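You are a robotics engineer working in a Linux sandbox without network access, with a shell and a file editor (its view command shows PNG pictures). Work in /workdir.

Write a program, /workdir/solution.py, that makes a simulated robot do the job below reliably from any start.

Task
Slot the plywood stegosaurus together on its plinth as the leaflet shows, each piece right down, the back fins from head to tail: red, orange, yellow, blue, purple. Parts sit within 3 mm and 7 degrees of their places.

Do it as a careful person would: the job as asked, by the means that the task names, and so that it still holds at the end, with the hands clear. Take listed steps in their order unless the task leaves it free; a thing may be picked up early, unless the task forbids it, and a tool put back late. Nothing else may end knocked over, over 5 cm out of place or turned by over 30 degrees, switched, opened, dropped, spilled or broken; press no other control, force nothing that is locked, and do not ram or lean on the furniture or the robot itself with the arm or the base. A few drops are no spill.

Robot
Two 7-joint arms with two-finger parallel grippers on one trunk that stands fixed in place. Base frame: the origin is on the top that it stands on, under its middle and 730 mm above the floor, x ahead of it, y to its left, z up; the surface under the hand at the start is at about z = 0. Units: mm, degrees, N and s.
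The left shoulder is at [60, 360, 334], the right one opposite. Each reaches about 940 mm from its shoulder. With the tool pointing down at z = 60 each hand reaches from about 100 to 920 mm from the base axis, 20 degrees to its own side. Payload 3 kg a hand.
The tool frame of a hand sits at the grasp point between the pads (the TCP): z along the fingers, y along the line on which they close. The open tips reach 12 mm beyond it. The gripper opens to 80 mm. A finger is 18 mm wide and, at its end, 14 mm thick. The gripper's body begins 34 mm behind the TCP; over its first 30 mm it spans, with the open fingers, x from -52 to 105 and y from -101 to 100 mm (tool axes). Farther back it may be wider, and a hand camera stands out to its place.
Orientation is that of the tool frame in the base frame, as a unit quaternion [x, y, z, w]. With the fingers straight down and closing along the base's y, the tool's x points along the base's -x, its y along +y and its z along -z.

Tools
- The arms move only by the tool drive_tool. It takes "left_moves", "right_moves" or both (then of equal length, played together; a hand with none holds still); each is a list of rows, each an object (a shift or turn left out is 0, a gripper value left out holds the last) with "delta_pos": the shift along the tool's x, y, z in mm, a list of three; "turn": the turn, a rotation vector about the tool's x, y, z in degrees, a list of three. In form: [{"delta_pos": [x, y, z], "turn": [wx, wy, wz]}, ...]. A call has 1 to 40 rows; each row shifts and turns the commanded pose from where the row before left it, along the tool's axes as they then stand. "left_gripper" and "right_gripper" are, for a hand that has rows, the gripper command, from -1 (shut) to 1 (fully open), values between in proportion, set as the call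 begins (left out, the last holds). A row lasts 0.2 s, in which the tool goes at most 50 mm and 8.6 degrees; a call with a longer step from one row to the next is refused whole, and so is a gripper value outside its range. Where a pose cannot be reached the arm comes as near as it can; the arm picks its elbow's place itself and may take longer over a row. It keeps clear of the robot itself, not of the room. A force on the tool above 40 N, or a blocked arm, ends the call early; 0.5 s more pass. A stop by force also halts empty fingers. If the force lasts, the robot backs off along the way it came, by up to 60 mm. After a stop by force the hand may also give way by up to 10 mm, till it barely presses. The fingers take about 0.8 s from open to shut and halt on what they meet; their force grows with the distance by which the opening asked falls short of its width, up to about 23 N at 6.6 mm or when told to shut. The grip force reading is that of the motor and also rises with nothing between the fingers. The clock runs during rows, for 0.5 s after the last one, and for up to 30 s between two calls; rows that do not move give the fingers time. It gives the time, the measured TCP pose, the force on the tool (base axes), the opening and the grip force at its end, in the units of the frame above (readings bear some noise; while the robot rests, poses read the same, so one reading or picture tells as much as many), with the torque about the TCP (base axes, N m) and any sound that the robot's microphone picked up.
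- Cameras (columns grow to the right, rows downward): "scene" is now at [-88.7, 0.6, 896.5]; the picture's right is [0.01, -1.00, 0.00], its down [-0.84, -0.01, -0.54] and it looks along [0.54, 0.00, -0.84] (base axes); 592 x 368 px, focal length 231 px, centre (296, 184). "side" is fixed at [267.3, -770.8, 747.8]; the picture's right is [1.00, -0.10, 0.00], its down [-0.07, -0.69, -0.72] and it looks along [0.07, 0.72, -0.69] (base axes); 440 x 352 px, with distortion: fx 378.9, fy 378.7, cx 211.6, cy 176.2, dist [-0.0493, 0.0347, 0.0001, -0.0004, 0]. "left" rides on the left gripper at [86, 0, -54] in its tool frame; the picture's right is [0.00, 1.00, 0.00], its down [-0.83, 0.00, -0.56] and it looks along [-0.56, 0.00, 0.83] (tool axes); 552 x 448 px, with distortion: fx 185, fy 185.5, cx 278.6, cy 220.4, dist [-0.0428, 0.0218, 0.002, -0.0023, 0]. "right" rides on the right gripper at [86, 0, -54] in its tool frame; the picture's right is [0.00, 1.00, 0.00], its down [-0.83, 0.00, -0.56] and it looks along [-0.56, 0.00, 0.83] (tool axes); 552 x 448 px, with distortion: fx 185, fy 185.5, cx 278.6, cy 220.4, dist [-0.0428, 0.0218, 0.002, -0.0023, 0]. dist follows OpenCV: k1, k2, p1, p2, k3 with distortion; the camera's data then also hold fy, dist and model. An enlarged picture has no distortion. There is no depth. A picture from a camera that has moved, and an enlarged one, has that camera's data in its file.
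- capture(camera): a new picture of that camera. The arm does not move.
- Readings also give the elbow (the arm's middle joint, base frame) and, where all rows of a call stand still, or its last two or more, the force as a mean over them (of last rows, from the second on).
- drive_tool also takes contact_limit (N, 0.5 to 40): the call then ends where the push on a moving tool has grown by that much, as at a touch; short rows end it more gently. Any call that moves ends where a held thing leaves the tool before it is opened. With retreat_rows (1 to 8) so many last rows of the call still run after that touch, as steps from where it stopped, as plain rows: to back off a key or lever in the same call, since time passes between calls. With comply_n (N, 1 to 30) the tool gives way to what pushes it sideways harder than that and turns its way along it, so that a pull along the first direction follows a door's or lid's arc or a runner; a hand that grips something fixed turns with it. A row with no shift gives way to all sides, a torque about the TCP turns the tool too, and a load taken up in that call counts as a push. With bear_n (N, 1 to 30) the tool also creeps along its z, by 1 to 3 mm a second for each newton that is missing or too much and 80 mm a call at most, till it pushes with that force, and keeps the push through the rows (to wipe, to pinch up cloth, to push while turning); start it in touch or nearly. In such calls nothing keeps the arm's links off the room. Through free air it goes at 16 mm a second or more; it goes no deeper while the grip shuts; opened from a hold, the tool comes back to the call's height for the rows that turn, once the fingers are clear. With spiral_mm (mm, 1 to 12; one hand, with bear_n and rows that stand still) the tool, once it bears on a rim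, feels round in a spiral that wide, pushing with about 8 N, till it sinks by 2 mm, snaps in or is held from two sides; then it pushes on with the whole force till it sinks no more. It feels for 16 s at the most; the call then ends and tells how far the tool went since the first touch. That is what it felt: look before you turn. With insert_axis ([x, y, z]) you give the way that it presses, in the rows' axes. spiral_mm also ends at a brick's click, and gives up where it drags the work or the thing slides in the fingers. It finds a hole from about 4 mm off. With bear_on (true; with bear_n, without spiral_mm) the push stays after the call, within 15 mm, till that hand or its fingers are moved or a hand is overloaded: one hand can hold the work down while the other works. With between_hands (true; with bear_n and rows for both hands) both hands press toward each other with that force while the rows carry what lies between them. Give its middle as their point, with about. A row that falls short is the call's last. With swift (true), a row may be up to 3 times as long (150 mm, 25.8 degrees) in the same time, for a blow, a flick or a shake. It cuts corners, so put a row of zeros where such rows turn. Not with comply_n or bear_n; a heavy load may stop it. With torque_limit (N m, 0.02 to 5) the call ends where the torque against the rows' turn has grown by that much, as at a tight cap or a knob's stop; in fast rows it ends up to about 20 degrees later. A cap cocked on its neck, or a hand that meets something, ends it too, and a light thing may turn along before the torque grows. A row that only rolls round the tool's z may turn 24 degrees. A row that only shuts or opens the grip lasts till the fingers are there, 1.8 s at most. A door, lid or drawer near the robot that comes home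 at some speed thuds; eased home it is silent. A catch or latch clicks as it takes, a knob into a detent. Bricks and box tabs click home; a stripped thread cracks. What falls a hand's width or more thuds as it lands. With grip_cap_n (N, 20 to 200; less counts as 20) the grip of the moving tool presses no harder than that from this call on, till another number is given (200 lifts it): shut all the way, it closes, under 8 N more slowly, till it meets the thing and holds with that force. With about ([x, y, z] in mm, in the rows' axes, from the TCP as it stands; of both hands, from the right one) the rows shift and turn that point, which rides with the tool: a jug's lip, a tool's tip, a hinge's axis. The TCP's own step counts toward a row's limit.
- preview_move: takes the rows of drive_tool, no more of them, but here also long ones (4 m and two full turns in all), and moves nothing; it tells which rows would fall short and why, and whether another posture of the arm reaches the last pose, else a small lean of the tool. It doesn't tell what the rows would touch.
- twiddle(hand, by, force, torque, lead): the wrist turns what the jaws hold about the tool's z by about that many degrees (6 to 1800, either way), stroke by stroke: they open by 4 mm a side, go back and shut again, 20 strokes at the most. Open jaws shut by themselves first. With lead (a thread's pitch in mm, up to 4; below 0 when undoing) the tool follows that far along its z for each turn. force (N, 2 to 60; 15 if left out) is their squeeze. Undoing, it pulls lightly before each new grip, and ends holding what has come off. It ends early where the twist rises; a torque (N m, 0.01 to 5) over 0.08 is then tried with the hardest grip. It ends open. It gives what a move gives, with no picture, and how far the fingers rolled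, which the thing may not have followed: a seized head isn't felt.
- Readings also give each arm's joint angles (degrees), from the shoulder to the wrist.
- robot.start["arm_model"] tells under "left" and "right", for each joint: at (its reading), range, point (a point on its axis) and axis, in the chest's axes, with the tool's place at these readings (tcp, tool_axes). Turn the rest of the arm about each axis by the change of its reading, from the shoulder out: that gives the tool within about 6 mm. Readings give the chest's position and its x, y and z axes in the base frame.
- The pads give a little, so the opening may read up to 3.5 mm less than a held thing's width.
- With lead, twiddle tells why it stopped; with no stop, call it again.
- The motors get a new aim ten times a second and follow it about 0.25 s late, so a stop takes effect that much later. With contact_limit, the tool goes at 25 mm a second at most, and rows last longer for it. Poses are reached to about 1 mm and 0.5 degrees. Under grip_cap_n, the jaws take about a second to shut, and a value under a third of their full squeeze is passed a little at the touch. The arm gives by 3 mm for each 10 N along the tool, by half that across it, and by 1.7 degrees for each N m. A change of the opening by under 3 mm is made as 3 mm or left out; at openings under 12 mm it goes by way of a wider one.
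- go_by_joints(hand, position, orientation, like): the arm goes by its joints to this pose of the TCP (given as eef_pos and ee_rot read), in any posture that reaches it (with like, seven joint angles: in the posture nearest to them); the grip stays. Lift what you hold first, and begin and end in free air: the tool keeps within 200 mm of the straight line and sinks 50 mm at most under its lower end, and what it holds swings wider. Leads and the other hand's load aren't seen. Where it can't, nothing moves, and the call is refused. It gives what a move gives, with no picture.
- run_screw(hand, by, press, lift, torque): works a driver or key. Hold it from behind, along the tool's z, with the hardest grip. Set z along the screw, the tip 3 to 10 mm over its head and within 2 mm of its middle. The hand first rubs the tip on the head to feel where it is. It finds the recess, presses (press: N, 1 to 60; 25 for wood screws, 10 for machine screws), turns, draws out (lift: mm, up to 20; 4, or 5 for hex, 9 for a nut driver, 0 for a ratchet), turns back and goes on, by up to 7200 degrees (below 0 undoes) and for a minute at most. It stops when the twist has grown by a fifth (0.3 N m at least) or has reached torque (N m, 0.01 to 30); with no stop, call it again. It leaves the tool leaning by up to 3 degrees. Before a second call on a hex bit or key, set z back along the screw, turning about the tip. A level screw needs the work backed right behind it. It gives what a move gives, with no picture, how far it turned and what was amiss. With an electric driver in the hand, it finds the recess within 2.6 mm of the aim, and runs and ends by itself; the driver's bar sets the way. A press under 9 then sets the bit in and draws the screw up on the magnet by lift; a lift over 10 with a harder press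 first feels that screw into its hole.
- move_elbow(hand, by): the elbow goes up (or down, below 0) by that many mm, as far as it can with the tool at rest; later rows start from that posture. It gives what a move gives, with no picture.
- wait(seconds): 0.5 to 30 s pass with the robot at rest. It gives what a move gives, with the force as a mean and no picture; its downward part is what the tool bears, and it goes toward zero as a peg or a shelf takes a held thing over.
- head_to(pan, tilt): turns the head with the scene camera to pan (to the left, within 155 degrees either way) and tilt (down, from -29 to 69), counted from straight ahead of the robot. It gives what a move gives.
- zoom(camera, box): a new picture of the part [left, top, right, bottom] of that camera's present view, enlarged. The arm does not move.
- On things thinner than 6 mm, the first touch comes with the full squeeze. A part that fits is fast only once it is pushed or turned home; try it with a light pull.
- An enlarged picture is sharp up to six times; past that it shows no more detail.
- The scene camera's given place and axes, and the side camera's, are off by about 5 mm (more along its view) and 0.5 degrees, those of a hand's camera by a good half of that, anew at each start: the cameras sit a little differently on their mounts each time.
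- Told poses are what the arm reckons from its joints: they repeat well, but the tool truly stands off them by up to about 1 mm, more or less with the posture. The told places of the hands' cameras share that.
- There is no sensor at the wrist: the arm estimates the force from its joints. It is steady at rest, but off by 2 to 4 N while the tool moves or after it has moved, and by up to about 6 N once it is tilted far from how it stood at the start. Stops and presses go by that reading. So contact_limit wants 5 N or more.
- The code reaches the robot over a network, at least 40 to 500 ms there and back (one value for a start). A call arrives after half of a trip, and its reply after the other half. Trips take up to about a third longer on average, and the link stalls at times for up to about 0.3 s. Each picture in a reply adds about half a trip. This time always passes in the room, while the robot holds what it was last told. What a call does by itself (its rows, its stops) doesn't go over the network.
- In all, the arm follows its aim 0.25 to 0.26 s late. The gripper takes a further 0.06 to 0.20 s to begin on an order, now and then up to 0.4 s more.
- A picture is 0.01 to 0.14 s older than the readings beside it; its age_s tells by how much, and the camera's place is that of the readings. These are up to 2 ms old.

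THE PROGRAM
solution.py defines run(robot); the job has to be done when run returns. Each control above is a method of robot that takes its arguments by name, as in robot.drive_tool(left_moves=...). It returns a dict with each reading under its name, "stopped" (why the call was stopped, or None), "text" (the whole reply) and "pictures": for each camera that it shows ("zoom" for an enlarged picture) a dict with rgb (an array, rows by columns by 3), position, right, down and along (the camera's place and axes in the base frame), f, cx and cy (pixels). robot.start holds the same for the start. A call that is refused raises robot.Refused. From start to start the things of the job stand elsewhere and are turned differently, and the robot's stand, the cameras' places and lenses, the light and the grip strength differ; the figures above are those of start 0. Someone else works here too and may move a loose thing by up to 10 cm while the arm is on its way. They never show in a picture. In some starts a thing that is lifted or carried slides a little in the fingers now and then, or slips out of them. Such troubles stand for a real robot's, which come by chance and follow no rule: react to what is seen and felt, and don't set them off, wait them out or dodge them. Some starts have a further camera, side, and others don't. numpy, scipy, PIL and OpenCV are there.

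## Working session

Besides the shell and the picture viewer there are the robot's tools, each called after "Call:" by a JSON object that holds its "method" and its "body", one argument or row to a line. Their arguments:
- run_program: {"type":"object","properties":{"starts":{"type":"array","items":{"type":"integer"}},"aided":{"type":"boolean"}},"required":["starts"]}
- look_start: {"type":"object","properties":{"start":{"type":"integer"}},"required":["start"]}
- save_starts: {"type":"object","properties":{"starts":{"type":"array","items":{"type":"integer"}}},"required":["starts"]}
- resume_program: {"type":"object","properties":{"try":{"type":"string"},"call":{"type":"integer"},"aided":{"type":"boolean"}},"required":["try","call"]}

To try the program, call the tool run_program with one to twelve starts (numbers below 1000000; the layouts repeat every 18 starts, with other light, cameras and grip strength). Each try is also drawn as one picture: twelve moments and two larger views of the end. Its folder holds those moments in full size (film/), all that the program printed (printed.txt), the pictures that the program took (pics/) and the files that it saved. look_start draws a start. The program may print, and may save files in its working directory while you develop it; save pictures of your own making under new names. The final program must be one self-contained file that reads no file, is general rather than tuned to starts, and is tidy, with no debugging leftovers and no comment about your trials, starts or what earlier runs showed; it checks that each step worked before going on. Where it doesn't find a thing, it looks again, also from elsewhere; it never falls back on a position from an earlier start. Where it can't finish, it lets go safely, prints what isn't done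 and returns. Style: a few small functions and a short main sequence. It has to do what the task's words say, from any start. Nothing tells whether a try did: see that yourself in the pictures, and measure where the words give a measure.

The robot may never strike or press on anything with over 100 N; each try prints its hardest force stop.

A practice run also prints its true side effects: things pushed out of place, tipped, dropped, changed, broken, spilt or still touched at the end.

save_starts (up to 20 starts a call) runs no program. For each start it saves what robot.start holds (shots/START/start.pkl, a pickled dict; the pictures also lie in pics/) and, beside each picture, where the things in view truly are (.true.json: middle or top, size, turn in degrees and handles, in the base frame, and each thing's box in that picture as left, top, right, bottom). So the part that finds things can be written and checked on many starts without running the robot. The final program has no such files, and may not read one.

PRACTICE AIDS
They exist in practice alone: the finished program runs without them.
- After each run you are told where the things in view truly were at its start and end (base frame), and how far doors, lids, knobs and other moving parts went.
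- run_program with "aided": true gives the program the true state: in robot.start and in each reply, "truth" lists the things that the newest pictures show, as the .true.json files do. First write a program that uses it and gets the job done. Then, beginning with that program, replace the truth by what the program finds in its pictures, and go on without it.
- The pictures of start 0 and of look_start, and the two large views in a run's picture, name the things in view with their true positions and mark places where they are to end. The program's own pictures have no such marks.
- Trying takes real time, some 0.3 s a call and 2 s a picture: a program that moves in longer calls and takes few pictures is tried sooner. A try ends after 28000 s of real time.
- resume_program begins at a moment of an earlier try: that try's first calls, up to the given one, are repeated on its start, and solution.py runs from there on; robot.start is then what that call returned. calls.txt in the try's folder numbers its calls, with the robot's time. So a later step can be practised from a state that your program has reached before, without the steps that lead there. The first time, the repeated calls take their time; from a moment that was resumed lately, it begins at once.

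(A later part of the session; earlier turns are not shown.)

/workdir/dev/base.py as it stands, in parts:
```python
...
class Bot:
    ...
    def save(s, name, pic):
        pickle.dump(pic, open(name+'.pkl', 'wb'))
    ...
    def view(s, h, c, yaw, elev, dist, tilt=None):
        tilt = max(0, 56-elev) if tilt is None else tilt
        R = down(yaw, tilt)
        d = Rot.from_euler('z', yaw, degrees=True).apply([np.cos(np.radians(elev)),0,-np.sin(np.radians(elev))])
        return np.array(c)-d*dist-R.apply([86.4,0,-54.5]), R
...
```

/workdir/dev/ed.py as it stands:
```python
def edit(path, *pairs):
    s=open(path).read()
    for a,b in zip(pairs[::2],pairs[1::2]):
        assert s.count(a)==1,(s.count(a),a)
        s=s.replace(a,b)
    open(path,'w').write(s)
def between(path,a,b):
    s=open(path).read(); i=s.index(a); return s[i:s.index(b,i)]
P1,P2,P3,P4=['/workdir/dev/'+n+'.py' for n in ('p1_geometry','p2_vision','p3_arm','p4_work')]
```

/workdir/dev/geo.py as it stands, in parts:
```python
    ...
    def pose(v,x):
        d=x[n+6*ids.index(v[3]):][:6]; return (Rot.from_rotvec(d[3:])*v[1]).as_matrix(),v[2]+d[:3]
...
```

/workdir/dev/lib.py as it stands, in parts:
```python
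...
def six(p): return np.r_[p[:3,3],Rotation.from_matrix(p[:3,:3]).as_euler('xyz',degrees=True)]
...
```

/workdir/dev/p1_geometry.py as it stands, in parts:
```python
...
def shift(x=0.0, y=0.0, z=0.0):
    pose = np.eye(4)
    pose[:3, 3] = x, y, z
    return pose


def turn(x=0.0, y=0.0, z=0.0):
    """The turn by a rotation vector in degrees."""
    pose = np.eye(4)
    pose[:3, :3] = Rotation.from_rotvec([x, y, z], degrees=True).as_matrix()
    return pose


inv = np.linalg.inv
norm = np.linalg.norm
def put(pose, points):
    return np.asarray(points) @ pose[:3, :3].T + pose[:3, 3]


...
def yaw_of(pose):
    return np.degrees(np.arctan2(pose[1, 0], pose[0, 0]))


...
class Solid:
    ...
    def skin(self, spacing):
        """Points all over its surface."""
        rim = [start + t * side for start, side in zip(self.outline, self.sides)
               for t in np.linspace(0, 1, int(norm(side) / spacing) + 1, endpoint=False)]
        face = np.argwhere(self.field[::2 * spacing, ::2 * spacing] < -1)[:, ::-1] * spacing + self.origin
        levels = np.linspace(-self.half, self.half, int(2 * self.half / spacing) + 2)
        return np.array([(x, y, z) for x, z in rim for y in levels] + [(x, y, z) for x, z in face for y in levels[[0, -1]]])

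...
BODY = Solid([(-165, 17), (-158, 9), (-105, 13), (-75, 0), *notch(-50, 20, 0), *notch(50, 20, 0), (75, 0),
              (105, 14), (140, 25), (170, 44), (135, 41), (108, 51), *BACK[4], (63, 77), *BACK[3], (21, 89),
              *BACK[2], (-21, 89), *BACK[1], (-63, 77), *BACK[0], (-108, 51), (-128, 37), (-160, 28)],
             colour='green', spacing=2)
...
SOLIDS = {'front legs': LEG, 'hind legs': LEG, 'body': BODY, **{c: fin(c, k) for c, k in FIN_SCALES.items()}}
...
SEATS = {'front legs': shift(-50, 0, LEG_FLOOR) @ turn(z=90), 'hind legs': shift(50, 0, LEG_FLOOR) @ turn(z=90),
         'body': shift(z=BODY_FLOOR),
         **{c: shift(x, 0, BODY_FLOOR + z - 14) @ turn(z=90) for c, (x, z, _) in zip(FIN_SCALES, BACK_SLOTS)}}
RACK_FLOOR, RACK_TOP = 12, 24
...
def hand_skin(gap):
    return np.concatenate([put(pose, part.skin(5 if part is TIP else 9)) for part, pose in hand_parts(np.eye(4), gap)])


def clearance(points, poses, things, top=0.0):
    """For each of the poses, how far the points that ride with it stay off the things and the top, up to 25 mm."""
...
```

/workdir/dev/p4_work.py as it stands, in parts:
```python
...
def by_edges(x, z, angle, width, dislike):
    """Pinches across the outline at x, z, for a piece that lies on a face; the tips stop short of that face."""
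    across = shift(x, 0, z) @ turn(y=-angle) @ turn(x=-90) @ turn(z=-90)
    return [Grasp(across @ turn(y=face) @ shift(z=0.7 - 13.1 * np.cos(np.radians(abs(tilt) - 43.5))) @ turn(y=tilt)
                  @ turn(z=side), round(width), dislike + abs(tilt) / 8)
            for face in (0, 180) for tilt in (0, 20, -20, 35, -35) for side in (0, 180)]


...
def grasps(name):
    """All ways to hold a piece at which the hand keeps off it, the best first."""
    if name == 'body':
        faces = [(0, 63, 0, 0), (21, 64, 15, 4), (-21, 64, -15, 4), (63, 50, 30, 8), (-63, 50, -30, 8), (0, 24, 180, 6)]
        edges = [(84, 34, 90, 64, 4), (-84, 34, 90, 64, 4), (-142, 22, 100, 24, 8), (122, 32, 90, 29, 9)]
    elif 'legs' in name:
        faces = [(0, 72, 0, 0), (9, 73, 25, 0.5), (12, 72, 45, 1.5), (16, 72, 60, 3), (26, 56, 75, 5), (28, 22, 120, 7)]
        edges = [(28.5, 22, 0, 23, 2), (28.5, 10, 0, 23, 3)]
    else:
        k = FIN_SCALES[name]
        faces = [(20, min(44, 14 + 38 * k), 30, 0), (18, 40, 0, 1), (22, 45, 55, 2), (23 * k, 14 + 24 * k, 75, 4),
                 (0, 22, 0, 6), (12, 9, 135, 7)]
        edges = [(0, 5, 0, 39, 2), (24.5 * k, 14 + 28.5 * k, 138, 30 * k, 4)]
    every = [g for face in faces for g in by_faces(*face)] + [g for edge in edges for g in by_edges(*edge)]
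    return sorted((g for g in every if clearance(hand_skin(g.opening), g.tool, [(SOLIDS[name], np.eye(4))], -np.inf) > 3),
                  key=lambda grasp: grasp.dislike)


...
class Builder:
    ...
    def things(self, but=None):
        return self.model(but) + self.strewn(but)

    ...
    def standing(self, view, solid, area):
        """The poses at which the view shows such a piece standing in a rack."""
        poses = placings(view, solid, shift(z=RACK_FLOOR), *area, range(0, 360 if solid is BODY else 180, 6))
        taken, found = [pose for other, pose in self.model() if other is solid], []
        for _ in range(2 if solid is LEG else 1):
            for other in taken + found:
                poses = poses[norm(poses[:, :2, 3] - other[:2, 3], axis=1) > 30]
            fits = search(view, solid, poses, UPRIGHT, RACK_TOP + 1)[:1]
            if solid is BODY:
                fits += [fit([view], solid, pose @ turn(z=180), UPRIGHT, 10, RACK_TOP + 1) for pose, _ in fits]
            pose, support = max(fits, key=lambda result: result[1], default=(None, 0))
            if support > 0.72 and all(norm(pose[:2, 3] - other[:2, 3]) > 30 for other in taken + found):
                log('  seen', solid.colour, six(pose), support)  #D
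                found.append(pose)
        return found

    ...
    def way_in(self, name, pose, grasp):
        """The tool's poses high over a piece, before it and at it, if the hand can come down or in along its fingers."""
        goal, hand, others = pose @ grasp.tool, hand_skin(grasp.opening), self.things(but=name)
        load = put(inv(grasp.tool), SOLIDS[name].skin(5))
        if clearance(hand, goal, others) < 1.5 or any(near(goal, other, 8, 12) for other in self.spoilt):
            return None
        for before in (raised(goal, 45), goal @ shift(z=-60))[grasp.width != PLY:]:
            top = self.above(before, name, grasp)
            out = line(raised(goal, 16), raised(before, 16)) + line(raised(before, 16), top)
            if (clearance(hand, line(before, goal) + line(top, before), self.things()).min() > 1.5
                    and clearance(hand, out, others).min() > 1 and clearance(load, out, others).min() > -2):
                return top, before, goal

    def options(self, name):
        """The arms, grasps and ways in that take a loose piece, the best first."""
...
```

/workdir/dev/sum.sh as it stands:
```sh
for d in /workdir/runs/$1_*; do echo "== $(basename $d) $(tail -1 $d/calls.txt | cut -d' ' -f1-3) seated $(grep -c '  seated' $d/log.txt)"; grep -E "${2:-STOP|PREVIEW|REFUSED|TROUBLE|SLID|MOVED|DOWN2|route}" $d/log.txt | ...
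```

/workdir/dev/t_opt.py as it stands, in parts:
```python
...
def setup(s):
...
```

```bash
cd /workdir; sh dev/sum.sh 027 'STOP|REFUSED|TROUBLE|SLID|route|FACE|INJECT|TUMBLE|SET DOWN|PASSES' 135 | uniq -c -w 32 | cut -c5- | awk '/TUMBLE/{t++; if(t>2) next} /INJECT|==/{t=0; n=0} /no hand gets/{n++; if(n>1) next} {print}'
```

```text
  1 == 027_start200 622 779.7 s seated 2
  1   FACE [ 0.76 -0.06 -0.4  -0.09  0.12  0.28] 1.0
  1 INJECT body way [389.9   8.3 225.7]
  1 TROUBLE body injected drop [389.9   8.3 225.6] 0.0
  1   TUMBLE [ 434.41 -105.26    5.2   -89.96    0.07  -98.77] [ 478.88 -112.12    5.23] 0.95
  1     STOP left stopped in row 6 (left hand): the held thing left the tool; the commanded pose is now the measured one [ 454.5 -193.2   9
  1 TROUBLE body it slipped out of the fingers [ 455.2 -193.6  157.3] 0.0
  1   TUMBLE [ 430.97 -109.43    5.25  -89.98    0.08  -97.9 ] [ 475.54 -115.61    5.27] 0.93
  1 TROUBLE body no hand gets at it [352.2 -76.4 200.3] 79.9
  1 == 027_start201 686 959.9 s seated 5
  1     REFUSED left [137.8  165.65 218.2 ] [ 132.07   23.82 -104.65  161.43   50.77  112.61   10.45]
  1     REFUSED left [140.26 204.82 218.29] [ 153.89   50.17 -123.21  167.79   48.27  112.16   -1.14]
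  1     REFUSED left [186.85 224.8  212.31] [ 137.3    25.16 -117.29  158.98   35.71  103.95   28.31]
  1     REFUSED left [170.44 201.02 259.45] [ 142.61   24.43 -116.58  153.15   32.63  116.03 -163.44]
  1     REFUSED left [140.26 204.82 218.29] [ 153.68   50.3  -123.    167.76   48.33  112.28 -181.3 ]
  1     REFUSED left [207.24 214.22 245.4 ] [ 121.41   30.23 -120.28  163.71   51.54  117.27 -171.78]
  1     REFUSED left [241.19 237.32 238.02] [ 114.2     0.27 -129.66  162.7    48.3   106.19 -142.57]
  1 INJECT hind legs seat [ 252.4 -150.3  218.6]
  1 TROUBLE hind legs injected drop [ 252.4 -150.3  218.5] 0.0
  1 INJECT body way [301.  -94.3 210.5]
  1 TROUBLE body injected drop [300.9 -94.6 210.1] 0.0
  1   TUMBLE [301.   -96.64  30.8   -0.17   0.11 -89.36] [301.14 -96.73  75.8 ] 0.96
  1   SLID [  6.84   0.09 -34.84   0.08  27.81   0.25] 0.96 7.7
  1 INJECT yellow low [271.9 -99.9 249.6]
  1 TROUBLE yellow injected drop [271.8 -99.9 249.5] 0.0
  1 == 027_start202 548 745.6 s seated 2
  1   FACE [ 0.31  0.59 -0.3   0.24 -0.13 -0.02] 0.85
  1 INJECT body way [365.7 138.3 205.5]
  1 TROUBLE body injected drop [365.5 137.9 206.1] 0.0
  1 TROUBLE body no hand gets at it [326.8  78.3 199.9] 79.6
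  1   TUMBLE [369.55 162.9    0.68   0.1    0.13 -86.88] [369.48 162.8   45.68] 0.95
  1   TUMBLE [369.56 162.77   0.6    0.07   0.17 -86.86] [369.52 162.64  45.6 ] 0.98
  1 == 027_start203 809 1121.9 s seated 13
  1   FACE [ 1.48  0.26 -0.91 -0.14  0.12 -0.15] 0.81
  1 INJECT body low [289.8  49.6 185.5]
  1 TROUBLE body injected drop [289.8  49.6 185.5] 0.0
  1   TUMBLE [ 257.71    0.88  142.62 -111.96    7.71  -84.31] [299.02   7.26 125.95] 0.14
  1   TUMBLE [290.3   65.07 166.31 179.92 -19.8  -90.01] [290.23  49.83 123.97] 0.95
  1 TROUBLE body no hand gets at it [340.8 313.4 199.7] 80.1
  1 TROUBLE body it is not where it was seen [290.2  49.8 259.2] 80.1
  1 INJECT orange way [ 420.  -338.2  255.8]
  1 TROUBLE orange injected drop [ 420.  -338.4  255.7] 0.0
  1   TUMBLE [ 603.08 -307.79    0.44    0.08   -0.04  176.51] [ 603.1  -307.75   30.54] 1.0
  1     route 9.75
  1     route 6.68
  1     REFUSED right [ 378.3  -319.9   278.17] [  30.59  -43.02  -69.02  172.54 -115.05  -12.99 -133.94]
  1     STOP right stopped in row 5 (right hand): the arm was blocked (arm near the robot's body); the commanded pose is now the measured o
  1 TROUBLE purple the right arm was stopped on its way (stopped in row 5 (right hand): the arm was blocked (arm near the robot's body); th
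  1     route 6.77
  1     REFUSED right [ 378.3  -319.9   278.17] [  30.59  -43.02  -69.02  172.54 -115.05  -12.99 -133.94]
  1   FACE [0.44 0.33 0.2  0.26 0.24 0.23] 1.0
  1 == 027_start204 926 1449.4 s seated 6
  1 INJECT body seat [ 289.6 -128.1  210. ]
  1 TROUBLE body injected drop [ 288.9 -128.2  209.8] 0.0
  1   TUMBLE [ 289.4  -134.2    75.48    0.42    4.97   90.12] [ 289.72 -130.3   120.31] 0.19
  1   TUMBLE [ 291.41 -153.34   66.9     5.     -3.09  -89.5 ] [ 287.46 -150.96  111.66] 0.35
  1   FACE [ 1.07  0.36 -1.26  0.07  0.42  0.13] 0.96
  1 INJECT blue way [ 325.4 -308.6  285.5]
  1 TROUBLE blue injected drop [ 325.5 -309.   285.2] 0.0
  1   TUMBLE [ 327.03 -355.17    5.67   89.25   -0.35 -102.26] [ 295.79 -348.38    6.09] 0.94
  1   SLID [-7.81  0.16 -5.85  0.75 -0.08 -0.42] 1.0 37.4
  1 PASSES blue [0.0, 0.0, 1.0, 1.0, 1.5] [0.3, 0.5, 0.5, 0.5, 0.5, 0.5]
  1 INJECT purple top [ 207.9 -527.2  282.4]
  1 TROUBLE purple injected drop [ 207.8 -527.2  282.3] 0.0
  1   TUMBLE [ 559.87  -78.76  119.9  -145.38    7.99  -87.53] [575.44 -74.92  97.35] 0.08
  1   TUMBLE [ 606.66  -67.71  196.24 -119.51  -22.28 -122.75] [624.11 -85.09 183.62] 0.0
  1 == 027_start205 832 1136.1 s seated 13
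  1 INJECT front legs lift [260.3 141.3 170.2]
  1 TROUBLE front legs injected drop [260.2 141.5 170. ] 0.0
  1 INJECT hind legs seat [248.  -99.1 218.5]
  1 TROUBLE hind legs injected drop [247.9 -99.1 218.4] 0.0
  1   TUMBLE [239.69 -99.04  35.4  -89.7   -0.42 179.99] [ 239.69 -148.54   35.67] 0.93
  1     REFUSED right [ 268.69 -120.68  158.49] [ -63.28   76.27   98.33  163.13  -77.57   79.49 -170.35]
  1 PASSES hind legs [0.0, 0.0, 0.0, 0.0, 0.5] [0.3, 0.3, 0.5, 0.8, 0.8, 0.8]
  1 INJECT body way [336.6   0.1 207. ]
  1 TROUBLE body injected drop [336.7   0.2 207.1] 0.0
  1   TUMBLE [337.16  -0.54   0.42   0.12   0.2  -92.97] [337.06  -0.69  45.42] 0.89
  1 INJECT red seat [218.9  34.6 233.3]
  1 TROUBLE red injected drop [218.9  34.6 233.2] 0.0
  1   TUMBLE [240.47  35.02 110.96   0.47  -0.08  -0.56] [240.43  34.81 136.75] 1.0
  1 INJECT yellow way [ 342.5 -287.4  268. ]
  1 TROUBLE yellow injected drop [ 342.4 -287.9  267.9] 0.0
  1   TUMBLE [ 360.25 -381.94   29.74   89.58    0.1  -114.31] [ 329.4  -368.01   29.99] 0.91
  1 PASSES yellow [6.3, 7.8, 8.8, 9.3, 31.4] [6.3, 6.3, 6.5, 6.5, 6.5, 6.5]
  1   FACE [-1.19  0.47  0.23 -0.07  0.1  -0.05] 0.98
```

```bash
cd /workdir; sed -n '/INJECT body/,$p' runs/027_start200/log.txt | cut -c1-170 | head -48; ls runs/027_start200/*.pkl | tr '\n' ' '
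```

```text
INJECT body way [389.9   8.3 225.7]
TROUBLE body injected drop [389.9   8.3 225.6] 0.0
travel left [449.9  78.3 200. ] cost 0.0 [ 16.   0.  20. 140.  -0.  40.  36.]
      (k2)
      (k3)
  hints [(0.38, array([432., -88.])), (0.38, array([426., -94.]))]
travel left [459.9 -17.7 200. ] cost 0.39 [ 20.   8.  24. 134. -37.  29.  75.]
  TUMBLE [ 434.41 -105.26    5.2   -89.96    0.07  -98.77] [ 478.88 -112.12    5.23] 0.95
      (k4)
      (k5)
      (k6)
      (k7)
  seat [289.66 -49.97   0.31   0.13   0.21 -89.86] 0.74
  sits body [  62.59  189.09 -115.27  -89.87    6.88   -7.11]
options body 18 [(46.1, 'l', 64), (46.1, 'l', 64), (47.1, 'r', 64), (47.1, 'r', 64), (49.8, 'l', 64), (50.8, 'r', 64)]
travel left [ 455.14 -193.54  158.94] cost 17.13 [ 30.  38.  28.  95. -22.  52. -32.]
  chose left [ 434.41 -105.26    5.2   -89.96    0.07  -98.77] [ 84.   -8.8  34.   90.   -0.  180. ] 64 [-0.05 -0.06 60.  ]
  measure [ 434.71 -105.84    5.39  -89.93   -0.07  -98.8 ] 0.91 [ 0.52 -0.2   0.38  0.03  0.03 -0.13]
  measure [ 434.7  -105.64    5.22  -89.88   -0.16  -98.78] 0.9 [-0.19  0.18 -0.03  0.05 -0.02 -0.1 ]
  gripped 65.3 64 [-0.4  2.3  0.5] [ 0.56 -0.46  1.63  0.09 -0.16 -0.02]
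    STOP left stopped in row 6 (left hand): the held thing left the tool; the commanded pose is now the measured one [ 454.5 -193.2   90. ] 31.4 [ 0.3  2.5 -1.9] 377.2 No
TROUBLE body it slipped out of the fingers [ 455.2 -193.6  157.3] 0.0
travel left [ 515.1 -123.7  200. ] cost 0.05 [ 22.  31.  29.  99. -18.  54.  58.]
  seen red [ 273.11 -312.05   11.99    0.09    0.03  166.65] 0.95
  seen yellow [ 263.26 -354.66   12.74   -0.11    0.29  166.88] 0.98
  seen blue [ 283.31 -269.27   12.33    0.23    0.14  166.48] 0.88
  seen purple [ 252.95 -397.73   12.31    0.1    -0.16  -13.33] 0.98
      (k8)
      (k9)
  hints [(0.42, array([ 455., -137.])), (0.41, array([ 455., -128.]))]
travel left [483.1 -66.7 200. ] cost 0.55 [ 39.  15.   8. 124. -33.  31.  73.]
  TUMBLE [ 430.97 -109.43    5.25  -89.98    0.08  -97.9 ] [ 475.54 -115.61    5.27] 0.93
      (k10)
      (k11)
      (k12)
      (k13)
  seat [289.43 -49.68   0.56  -0.07   0.05 -89.89] 0.7
  sits body [  66.28  185.98 -115.02  -89.74    6.31   -6.26]
options body 0 []
TROUBLE body no hand gets at it [352.2 -76.4 200.3] 79.9
travel left [490.97 -39.43 200.  ] cost 0.0 [ 31.  16.  12. 118.  -5.  46.  46.]
  seen red [ 273.27 -312.48   11.59    0.03    0.11  -13.45] 0.97
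  seen blue [ 283.57 -268.96   12.5    -0.16   -0.03  166.63] 1.0
      (k14)
      (k15)
  hints [(0.43, array([ 431., -109.])), (0.43, array([ 434., -103.]))]
travel left [458.97 -39.43 200.  ] cost 0.43 [ 43.   9.   4. 132. -32.  29.  73.]
  TUMBLE [ 430.89 -109.61    5.49  -90.06    0.07  -97.88] [ 475.47 -115.79    5.44] 0.95
runs/027_start200/k001.pkl runs/027_start200/k004.pkl runs/027_start200/k005.pkl runs/027_start200/k006.pkl runs/027_start200/k007.pkl runs/027_start200/k010.pkl runs/027_start200/k011.pkl runs/027_start200/k012.pkl runs/027_start200/k013.pkl runs/027_start200/k016.pkl runs/027_start200/k017.pkl runs/027_start200/k018.pkl runs/027_start200/k019.pkl runs/027_start200/k022.pkl runs/027_start200/k023.pkl runs/027_start200/k024.pkl runs/027_start200/k025.pkl runs/027_start200/k028.pkl runs/027_start200/k029.pkl runs/027_start200/k030.pkl runs/027_start200/k031.pkl runs/027_start200/k034.pkl runs/027_start200/k035.pkl runs/027_start200/k036.pkl runs/027_start200/k037.pkl runs/027_start200/k040.pkl runs/027_start200/k041.pkl runs/027_start200/k042.pkl runs/027_start200/k043.pkl runs/027_start200/k046.pkl runs/027_start200/k047.pkl runs/027_start200/k048.pkl runs/027_start200/k049.pkl runs/027_start200/k052.pkl runs/027_start200/k053.pkl runs/027_start200/k054.pkl runs/027_start200/k055.pkl runs/027_start200/k058.pkl runs/027_start200/k059.pkl runs/027_start200/k060.pkl runs/027_start200/k061.pkl runs/027_start200/k064.pkl runs/027_start200/k065.pkl runs/027_start200/k066.pkl runs/027_start200/k067.pkl runs/027_start200/k070.pkl runs/027_start200/k071.pkl runs/027_start200/k072.pkl runs/027_start200/k073.pkl runs/027_start200/k076.pkl runs/027_start200/k077.pkl runs/027_start200/k078.pkl runs/027_start200/k079.pkl 
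```

View /workdir/runs/027_start200/film.png

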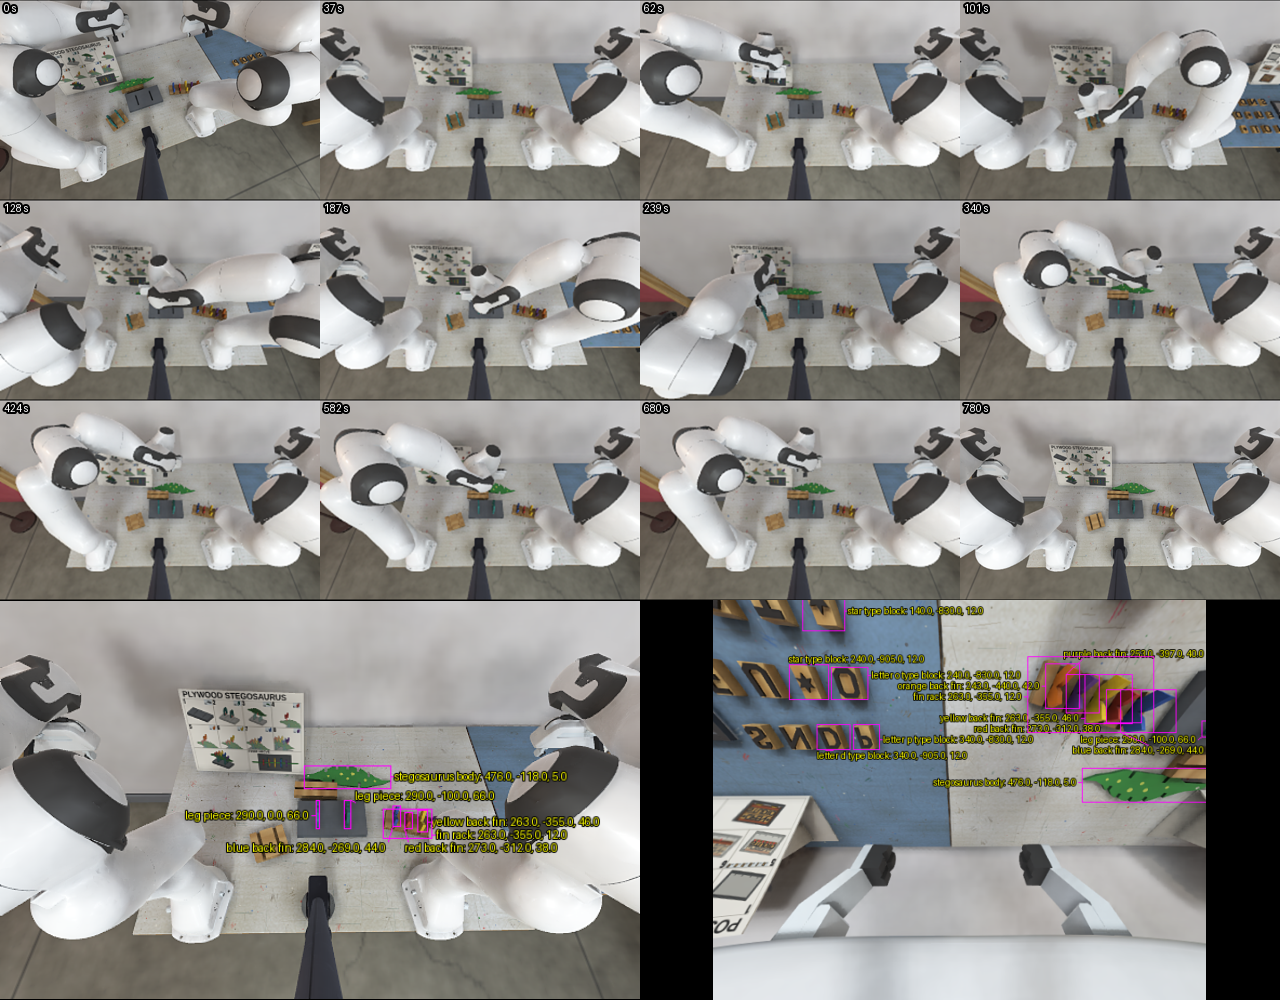

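```bash
cd /workdir; grep -h 'left the tool' runs/0{18,19,20,21,22,23,26}_*/log.txt | grep STOP | sed -E 's/.*STOP (left|right) stopped( in row [0-9]+)?.*measured one/\1\2/' | cut -c1-110; cat dev/layouts.py | head -30
```

```text
left in row 3 [ 311.  -369.4  127.1] 0.0 [ 0.9 -0.1  0. ] 209.4 None
right in row 4 [258.4 280.9 183.2] 0.0 [ 0.5 -0.4 -1.7] 52.2 None
right [324.8 279.4 227.1] 0.0 [-0.5  0.4  0.3] 48.4 None
right in row 4 [ 236.1 -424.6  118.1] 0.0 [5.  2.9 0.5] 418.8 None
right in row 6 [ 251.6 -518.9   81.6] 0.0 [1.8 1.9 1.9] 475.2 None
right [ 397.6 -391.8  300.4] 0.0 [1.9 1.5 2.2] 544.5 None
left in row 4 [ 311.4 -244.   191.3] 0.0 [-1.1  0.3 -2.4] 687.5 None
right in row 4 [223.8 128.7 144.7] 0.0 [ 0.6  0.7 -1.1] 227.9 None
right in row 4 [ 365.  -346.   112.4] 0.0 [ 1.  -0.3 -2. ] 472.6 None
right in row 6 [ 385.1 -306.1  219.3] 0.0 [ 1.1 -0.2 -3.4] 837.1 None
left in row 6 [ 250.1 -150.4  191.1] 0.0 [ 0.7 -0.2 -0.4] 246.0 None
left in row 1 [374.6 354.5 149.6] 0.0 [0.1 1.3 1.1] 108.1 None
left in row 1 [ 415.2 -293.9  122.5] 0.0 [-1.2 -1.1  1.4] 927.4 None
right in row 6 [ 290.8 -105.6  209.2] 0.0 [-2.4  1.6  0. ] 467.7 None
right in row 4 [ 243.6 -402.2  117. ] 0.0 [-0.6  0.4  0. ] 415.6 None
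import json,glob,pickle
def truth(s):
    out={}
    for f in glob.glob(f'/workdir/shots/{s}/pics/*.true.json'):
        for t in json.load(open(f))['things']:
            out[(t['name'],tuple(t['centre']))]=t
    return list(out.values())
class Fake:
    class Refused(Exception): pass
    def __init__(s,n): s.start=pickle.load(open(f'/workdir/shots/{n}/start.pkl','rb'))
if __name__=='__main__':
    for s in range(18):
        T=truth(s); f=lambda n:[(int(t['centre'][0]),int(t['centre'][1]),int(t['yaw'])) for t in T if t['name']==n]
        print(s,'pl',f('slate plinth'),'leg',f('leg piece'),'body',f('stegosaurus body'),'fins',f('yellow back fin'),'leaf',f('stegosaurus leaflet'))
    print({t['name']:t['size'] for s in range(18) for t in truth(s) if 'rack' in t['name']})
```

```bash
cd /workdir; python - <<'EOF'
from PIL import Image
import glob
a=[Image.open(sorted(glob.glob(f'runs/027_start{k}/film/*'))[-1]) for k in (201,204)]
print([i.size for i in a], [sorted(glob.glob(f'runs/027_start{k}/film/*'))[-3:] for k in (201,)])
ims=[Image.open(f'runs/027_start{k}/film.png').crop((0,600,640,1000)) for k in (201,204,202)]
ims.append(Image.open('start0/pics/000_side.png'))
M=Image.new('RGB',(1280,800))
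for i,im in enumerate(ims): M.paste(im,(i%2*640,i//2*400))
M.save('pics/m.png')
EOF
```

```text
[(640, 400), (640, 400)] [['runs/027_start201/film/09_737s.png', 'runs/027_start201/film/10_819s.png', 'runs/027_start201/film/11_960s.png']]
```

View /workdir/pics/m.png

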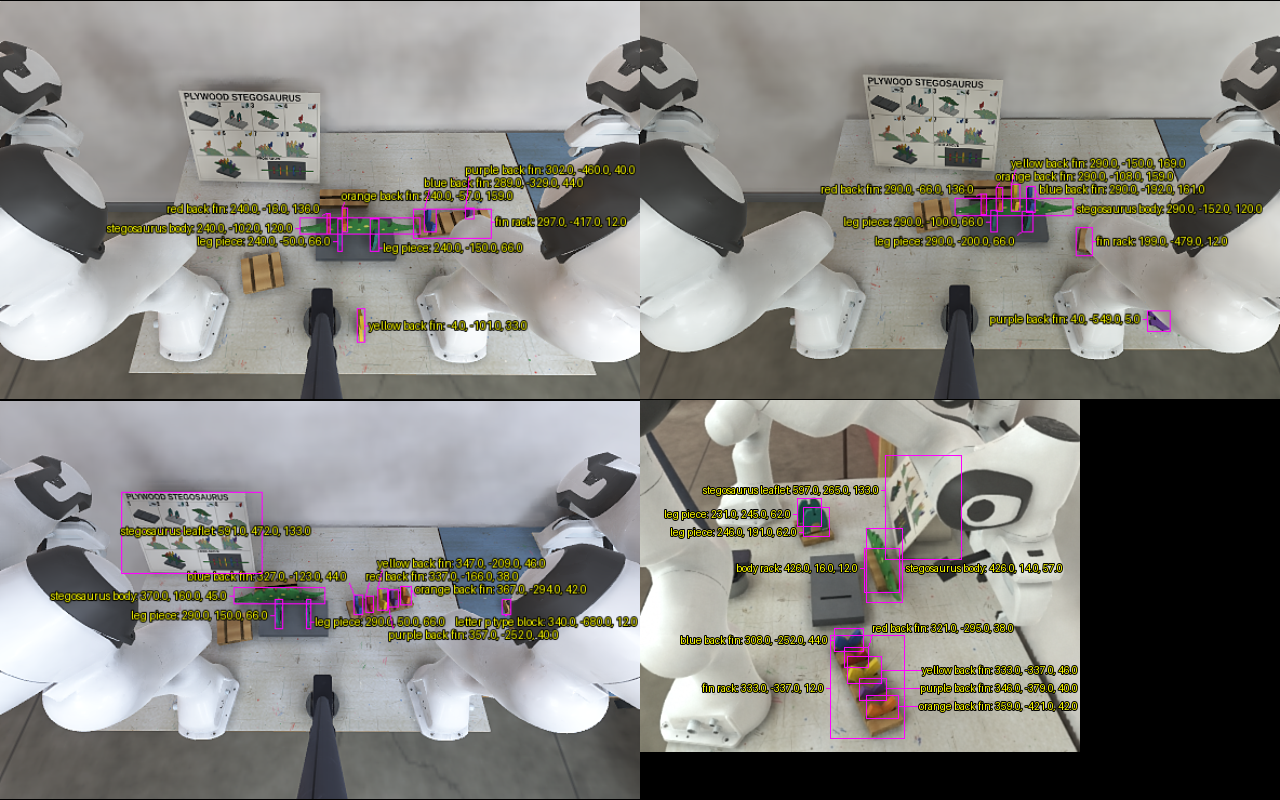

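```bash
cd /workdir; python dev/layouts.py | tail -1; cat > dev/t_drop.py <<'EOF'
exec(open('/workdir/dev/t_opt.py').read().split("if __name__")[0])
def stage(s,name):
    b=setup(s); home=b.loose[name]
    for n in SOLIDS:
        del b.loose[n]
        if n==name: break
        b.seated.append(n)
    return b,home
def E(v): 
    p=shift(*v[:3]); p[:3,:3]=Rotation.from_euler('xyz',v[3:],degrees=True).as_matrix(); return p
def sample(b,name,home,rng):
    S=SOLIDS[name]; solid=b.things()
    while True:
        c=home[:2,3] if rng.random()<.7 else (b.plinth@SEATS[name])[:2,3]
        c=c+rng.normal(size=2)*(90,55); kind=rng.choice(['flat','flat','flat','up'])
        yaw=yaw_of(home)+rng.normal()*(15 if name=='body' or kind=='up' else 90)+180*rng.integers(2)*(name!='body')
        for z in (0,24.3,30.3):
            p=shift(*c,z+4.6)@turn(z=yaw)@turn(x=rng.choice((90,-90)))@shift(*-S.middle) if kind=='flat' else shift(*c,z+.1)@turn(z=yaw)
            pts=put(p,S.skin(5))
            if pts[:,0].min()<-80 or (pts[:,0].max()>460 and pts[pts[:,0]>460,1].max()>b.plinth[1,3]+80) or min(norm(pts[:,:2]-q,axis=1).min()-r for q,r in (((60,360),95),((60,-360),95),((0,0),55)))<0: break
            if clearance(S.skin(5),p,solid,-9)>-.2:
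                if z==0 or clearance(np.array([[*c,z-3.]]),np.eye(4),solid,-99)<-2: return p,kind+str(int(z))
                break
if __name__=='__main__':
    for seed in range(int(sys.argv[1]),int(sys.argv[2])):
        rng=np.random.default_rng(seed); s=int(rng.integers(18)); name=list(SOLIDS)[seed%8]
        b,home=stage(s,name); p,kind=sample(b,name,home,rng); b.loose[name]=p
        L=[]; log=lambda *a: L.append(a); t=time.time(); o=b.options(name)
        print(seed,s,name.split()[0],kind,put(p,SOLIDS[name].middle)[:2].round(),L[-1][3][:1] or 'NONE',round(time.time()-t),flush=True)
EOF
python - <<'EOF'
exec(open('/workdir/dev/t_drop.py').read().split("if __name__=='__main__':\n    for seed")[0])
b,home=stage(4,'body'); p=E([369.55,162.9,.68,.1,.13,-86.88]); b.loose['body']=p; print(six(b.plinth),six(home))
for g in grasps('body')[:40:2]:
    goal=p@g.tool; load=put(inv(g.tool),BODY.skin(5))
    print(six(g.tool)[[0,2,4]],g.width,round(g.dislike,1),clearance(hand_skin(g.opening),goal,b.things(but='body')),clearance(load,goal,b.things(but='body')), b.way_in('body',p,g) is not None)
EOF
```

```text
{'fin rack': [236.0, 70.0, 24.0], 'body rack': [60.0, 160.0, 24.0], 'leg rack': [116.0, 100.0, 24.0]}
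[290. 100.   0.   0.   0. -90.] [416.74 175.49  12.     0.     0.   -84.  ]
[ 0. 63.  0.] 9 0.0 [-4.38] [0.5] False
[  0.  63. -15.] 9 1.5 [-4.49] [0.5] False
[ 0. 63. 15.] 9 3.0 [-4.49] [0.5] False
[ 21.  64. -15.] 9 4.0 [-2.59] [0.5] False
[84. 34. -0.] 64 4.0 [-67.77] [0.5] False
[84. 34.  0.] 64 4.0 [-67.48] [0.5] False
[-84.  34.  -0.] 64 4.0 [-67.39] [0.5] False
[-84.  34.   0.] 64 4.0 [-67.1] [0.5] False
[21. 64.  0.] 9 5.5 [-4.45] [0.5] False
[-21.  64.  15.] 9 5.5 [14.04] [0.5] True
[ 0. 24. -0.] 9 6.0 [-165.5] [0.5] False
[84. 34.  0.] 64 6.5 [-67.7] [0.5] False
[84. 34. -0.] 64 6.5 [-67.44] [0.5] False
[-84.  34.   0.] 64 6.5 [-67.44] [0.5] False
[-84.  34.  -0.] 64 6.5 [-67.14] [0.5] False
[-21.  64.   0.] 9 7.0 [4.58] [0.5] True
[ 63.  50. -30.] 9 8.0 [-4.15] [0.5] False
[-142.   22.   10.] 24 8.0 [-82.99] [0.5] False
[-142.   22.  -10.] 24 8.0 [-82.68] [0.5] False
[84. 34. -0.] 64 8.4 [-67.83] [0.5] False
```

```bash
cd /workdir; sed -n '/INJECT body/,$p' runs/027_start202/log.txt | grep -v '(k' | cut -c1-170 | head -22;  sed -n '/INJECT body/,/seated body/p' runs/027_start203/log.txt | grep -v '(k' | grep -E 'options|TUMB|TROUB|seen body|seen green|chose|measure|sits|gripped|down' | cut -c1-170 | head -22
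```

```text
INJECT body way [365.7 138.3 205.5]
TROUBLE body injected drop [365.5 137.9 206.1] 0.0
travel left [457.5 207.9 200. ] cost 0.0 [-23.   1.  42. 136.   6.  62.  15.]
  seen green [367.6  159.6    6.33   0.85  -0.87 -87.38] 0.8
  hints [(0.31, array([366., 174.])), (0.13, array([366., 144.]))]
options body 0 []
TROUBLE body no hand gets at it [326.8  78.3 199.9] 79.6
travel left [459.6 229.6 200. ] cost 0.0 [-17.   0.  33. 137.   6.  62.  12.]
  hints [(0.3, array([368., 175.])), (0.13, array([368., 148.]))]
travel left [459.6 244.6 200. ] cost 0.29 [ -2.  -0.  17. 138.   6.  62.  11.]
  TUMBLE [369.55 162.9    0.68   0.1    0.13 -86.88] [369.48 162.8   45.68] 0.95
  seat [290.22 100.27   0.04   0.18   0.26 -89.91] 0.98
  sits body [-62.6   79.5  -74.88  -0.09  -0.13   3.03]
options body 0 []
TROUBLE body no hand gets at it [328.7 235.  199.7] 79.6
travel left [461.55 232.9  200.  ] cost 0.0 [ -0.   0.  16. 137.   6.  62.  12.]
  hints [(0.3, array([370., 175.])), (0.13, array([370., 142.]))]
travel left [461.55 244.9  200.  ] cost 0.3 [ -2.  -0.  17. 137.   5.  62.  11.]
  TUMBLE [369.56 162.77   0.6    0.07   0.17 -86.86] [369.52 162.64  45.6 ] 0.98
  seat [290.25 100.09  -0.03   0.26   0.25 -89.9 ] 0.97
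  sits body [-62.61  79.58 -75.01  -0.21  -0.08   3.03]
options body 0 []
TROUBLE body injected drop [289.8  49.6 185.5] 0.0
  TUMBLE [ 257.71    0.88  142.62 -111.96    7.71  -84.31] [299.02   7.26 125.95] 0.14
  TUMBLE [290.3   65.07 166.31 179.92 -19.8  -90.01] [290.23  49.83 123.97] 0.95
  sits body [ -0.4    0.58   4.   176.9   -0.07  31.05]
options body 0 []
TROUBLE body no hand gets at it [340.8 313.4 199.7] 80.1
  TUMBLE [287.77  38.59  69.5   -1.65   7.51  91.52] [286.32  44.43 114.1 ] 0.18
  TUMBLE [289.59  49.97  75.84   0.04  -0.06  90.02] [289.62  49.92 120.84] 0.71
  sits body [ -0.27  -0.08   0.38  -0.35   0.06 179.88]
options body 4 [(0.0, 'l', 9), (0.0, 'l', 9), (1.0, 'r', 9), (1.0, 'r', 9)]
  chose left [289.59  49.97  75.84   0.04  -0.06  90.02] [  0.   0.  63. 180.   0. 180.] 9 [ 0.  0. 45.]
  measure [289.85  49.    75.64   0.01   0.15  90.14] 0.38 [-0.97 -0.26 -0.2  -0.03  0.21  0.12]
TROUBLE body it is not where it was seen [290.2  49.8 259.2] 80.1
  TUMBLE [286.98  35.38  68.87   0.36   3.29 -91.16] [286.64  32.8  113.79] 0.14
  TUMBLE [289.77  50.08  75.77   0.08   0.15 -89.94] [289.71  49.97 120.77] 0.98
  sits body [-0.08 -0.09  0.5   0.06 -0.09 -0.05]
options red 4 [(0.0, 'l', 9), (1.0, 'r', 9), (11.7, 'r', 9), (50.3, 'l', 9)]
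  chose left [ 349.36 -234.39   11.93   -0.51   -0.19   33.09] [ 20.    0.   40.6 180.  -30.  180. ] 9 [ 0.  0. 45.]
  measure [ 348.64 -233.42   11.79    0.15    0.07   32.84] 0.99 [-0.07  1.2  -0.13  0.65  0.25 -0.24]
  measure [ 348.89 -233.61   12.26    0.23    0.13   32.89] 1.0 [ 0.11 -0.29  0.47  0.08  0.06  0.05]
  gripped 9.0 9 [2.4 2.  0.9] [ 1.57 -0.07 -0.12  0.11 -0.03  0.24]
  down -0.5 [3.6 2.5 0.8]
```

```bash
cd /workdir; python - <<'EOF'
exec(open('dev/ed.py').read())
edit(P4,"edges = [(84, 34, 90, 64, 4), (-84, 34, 90, 64, 4), (-142, 22, 100, 24, 8), (122, 32, 90, 29, 9)]",
"edges = [(84.5, 32.5, 74, 69, 4), (-84.5, 32.5, 106, 69, 4), (-142, 22, 100, 24, 12), (122, 32, 90, 29, 14)]",
"clearance(load, out, others).min() > -2):","clearance(load, out, others).min() > min(-2, clearance(load, goal, others))):",
"            if support > 0.72 and all(","            if support > 0.72 and abs(pose[2, 3] - RACK_FLOOR) < norm((view.pose - pose)[:3, 3]) / 90 and all(")
EOF
python - <<'EOF'
exec(open('/workdir/dev/t_opt.py').read().split("if __name__")[0])
for x,z,a,w,d in [(84.5, 32.5, 74, 69, 4), (-84.5, 32.5, 106, 69, 4), (-142, 22, 100, 24, 12), (122, 32, 90, 29, 14)]:
    gs=by_edges(x,z,a,w,d); g=gs[0]
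    P=put(inv(g.tool),BODY.skin(1)); P=P[abs(P[:,0])<9]
    print(x,P[:,1].min(),P[:,1].max(),[round(float(clearance(hand_skin(g.opening),g.tool,[(BODY,np.eye(4))],-np.inf)[0]),1) for g in gs[:10]])
EOF
(timeout 560 python dev/t_drop.py 0 64 > /tmp/o1.txt 2>&1 &  timeout 560 python dev/t_drop.py 64 128 > /tmp/o2.txt 2>&1; wait); cat /tmp/o1.txt /tmp/o2.txt | wc -l;  grep -h -E 'NONE|\(([5-9][0-9]|[0-9]{3})\.' /tmp/o1.txt /tmp/o2.txt
```

```text
84.5 -36.22931589682038 32.99130232743331 [3.5, 3.5, 2.7, 2.7, 4.0, 4.0, 4.4, 4.4, -3.6, 4.1]
-84.5 -36.22931589682037 32.99130232743331 [3.5, 3.5, 4.0, 4.0, 2.7, 2.7, 4.1, -3.6, -0.7, 4.4]
-142 -12.656191148637056 11.563035198018312 [4.5, 4.5, 5.0, 5.0, 4.4, 4.4, 5.1, -3.6, 5.2, 5.2]
122 -15.32432432432433 16.931034482758612 [2.5, 2.5, 1.8, 1.8, 3.2, 3.2, 3.6, 3.6, -3.6, 3.4]
128
3 14 red flat30 [255.  61.] NONE 0
5 12 yellow flat0 [ 140. -247.] NONE 3
6 8 blue flat0 [   3. -144.] NONE 5
7 17 purple up30 [ 196. -118.] NONE 8
9 7 hind up0 [110. 177.] NONE 16
11 2 red flat0 [ 384. -340.] NONE 0
12 11 orange flat30 [234.  12.] [(87.7, 'r', 26)] 1
14 2 blue flat30 [336. -36.] NONE 0
23 0 purple flat0 [ 341. -507.] [(59.4, 'r', 23)] 2
28 11 orange flat0 [184.  65.] [(86.5, 'r', 26)] 2
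30 1 blue flat0 [ 279. -309.] [(61.0, 'r', 39)] 2
31 9 purple flat24 [ 246. -352.] [(58.7, 'l', 23)] 5
32 15 front flat0 [177. 448.] [(84.3, 'l', 23)] 3
36 6 orange flat24 [ 152. -572.] [(59.4, 'r', 26)] 3
37 2 yellow flat0 [152. -16.] [(82.4, 'r', 30)] 6
38 4 blue flat0 [ 395. -115.] [(54.4, 'l', 28)] 5
43 9 red flat0 [ 196. -283.] NONE 0
47 1 purple flat0 [ 119. -241.] [(82.5, 'r', 23)] 5
48 2 front flat30 [328. -24.] NONE 0
51 6 red up24 [ 223. -364.] NONE 0
55 17 purple up0 [135. -39.] [(97.0, 'r', 9)] 13
65 3 hind flat0 [ 31. 163.] [(104.1, 'l', 23)] 4
67 14 red flat0 [ 178. -280.] NONE 0
68 8 orange flat0 [ 178. -248.] NONE 2
69 0 yellow flat0 [ 573. -392.] [(66.1, 'r', 30)] 6
70 11 blue flat0 [ 297. -261.] [(55.4, 'l', 28)] 4
76 10 orange flat0 [ 389. -429.] [(55.1, 'r', 26)] 5
78 13 blue flat30 [256. -52.] NONE 0
83 13 red flat0 [ 180. -230.] NONE 3
84 11 orange flat0 [77. 99.] [(100.6, 'r', 26)] 6
85 12 yellow flat0 [ 120. -232.] [(72.4, 'r', 30)] 4
87 11 purple flat30 [333.   2.] NONE 0
91 13 red flat0 [172. 106.] [(63.7, 'l', 39)] 4
92 8 orange flat0 [ 190. -368.] [(73.1, 'r', 26)] 5
94 0 blue flat30 [230. -82.] NONE 0
97 2 hind flat30 [303.  63.] NONE 0
99 17 red flat0 [ 209. -172.] NONE 1
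102 7 blue flat0 [ 404. -339.] [(55.7, 'r', 28)] 8
103 9 purple up0 [278. -92.] NONE 3
104 12 front up24 [155. 260.] [(109.3, 'l', 23)] 11
107 1 red flat0 [ 197. -310.] NONE 4
109 9 yellow flat24 [ 239. -259.] [(59.8, 'r', 30)] 2
115 11 red up24 [ 202. -303.] NONE 0
116 4 orange flat0 [ 295. -292.] NONE 1
117 2 yellow up0 [ 141. -269.] NONE 14
126 5 blue flat30 [231. 136.] NONE 1
```

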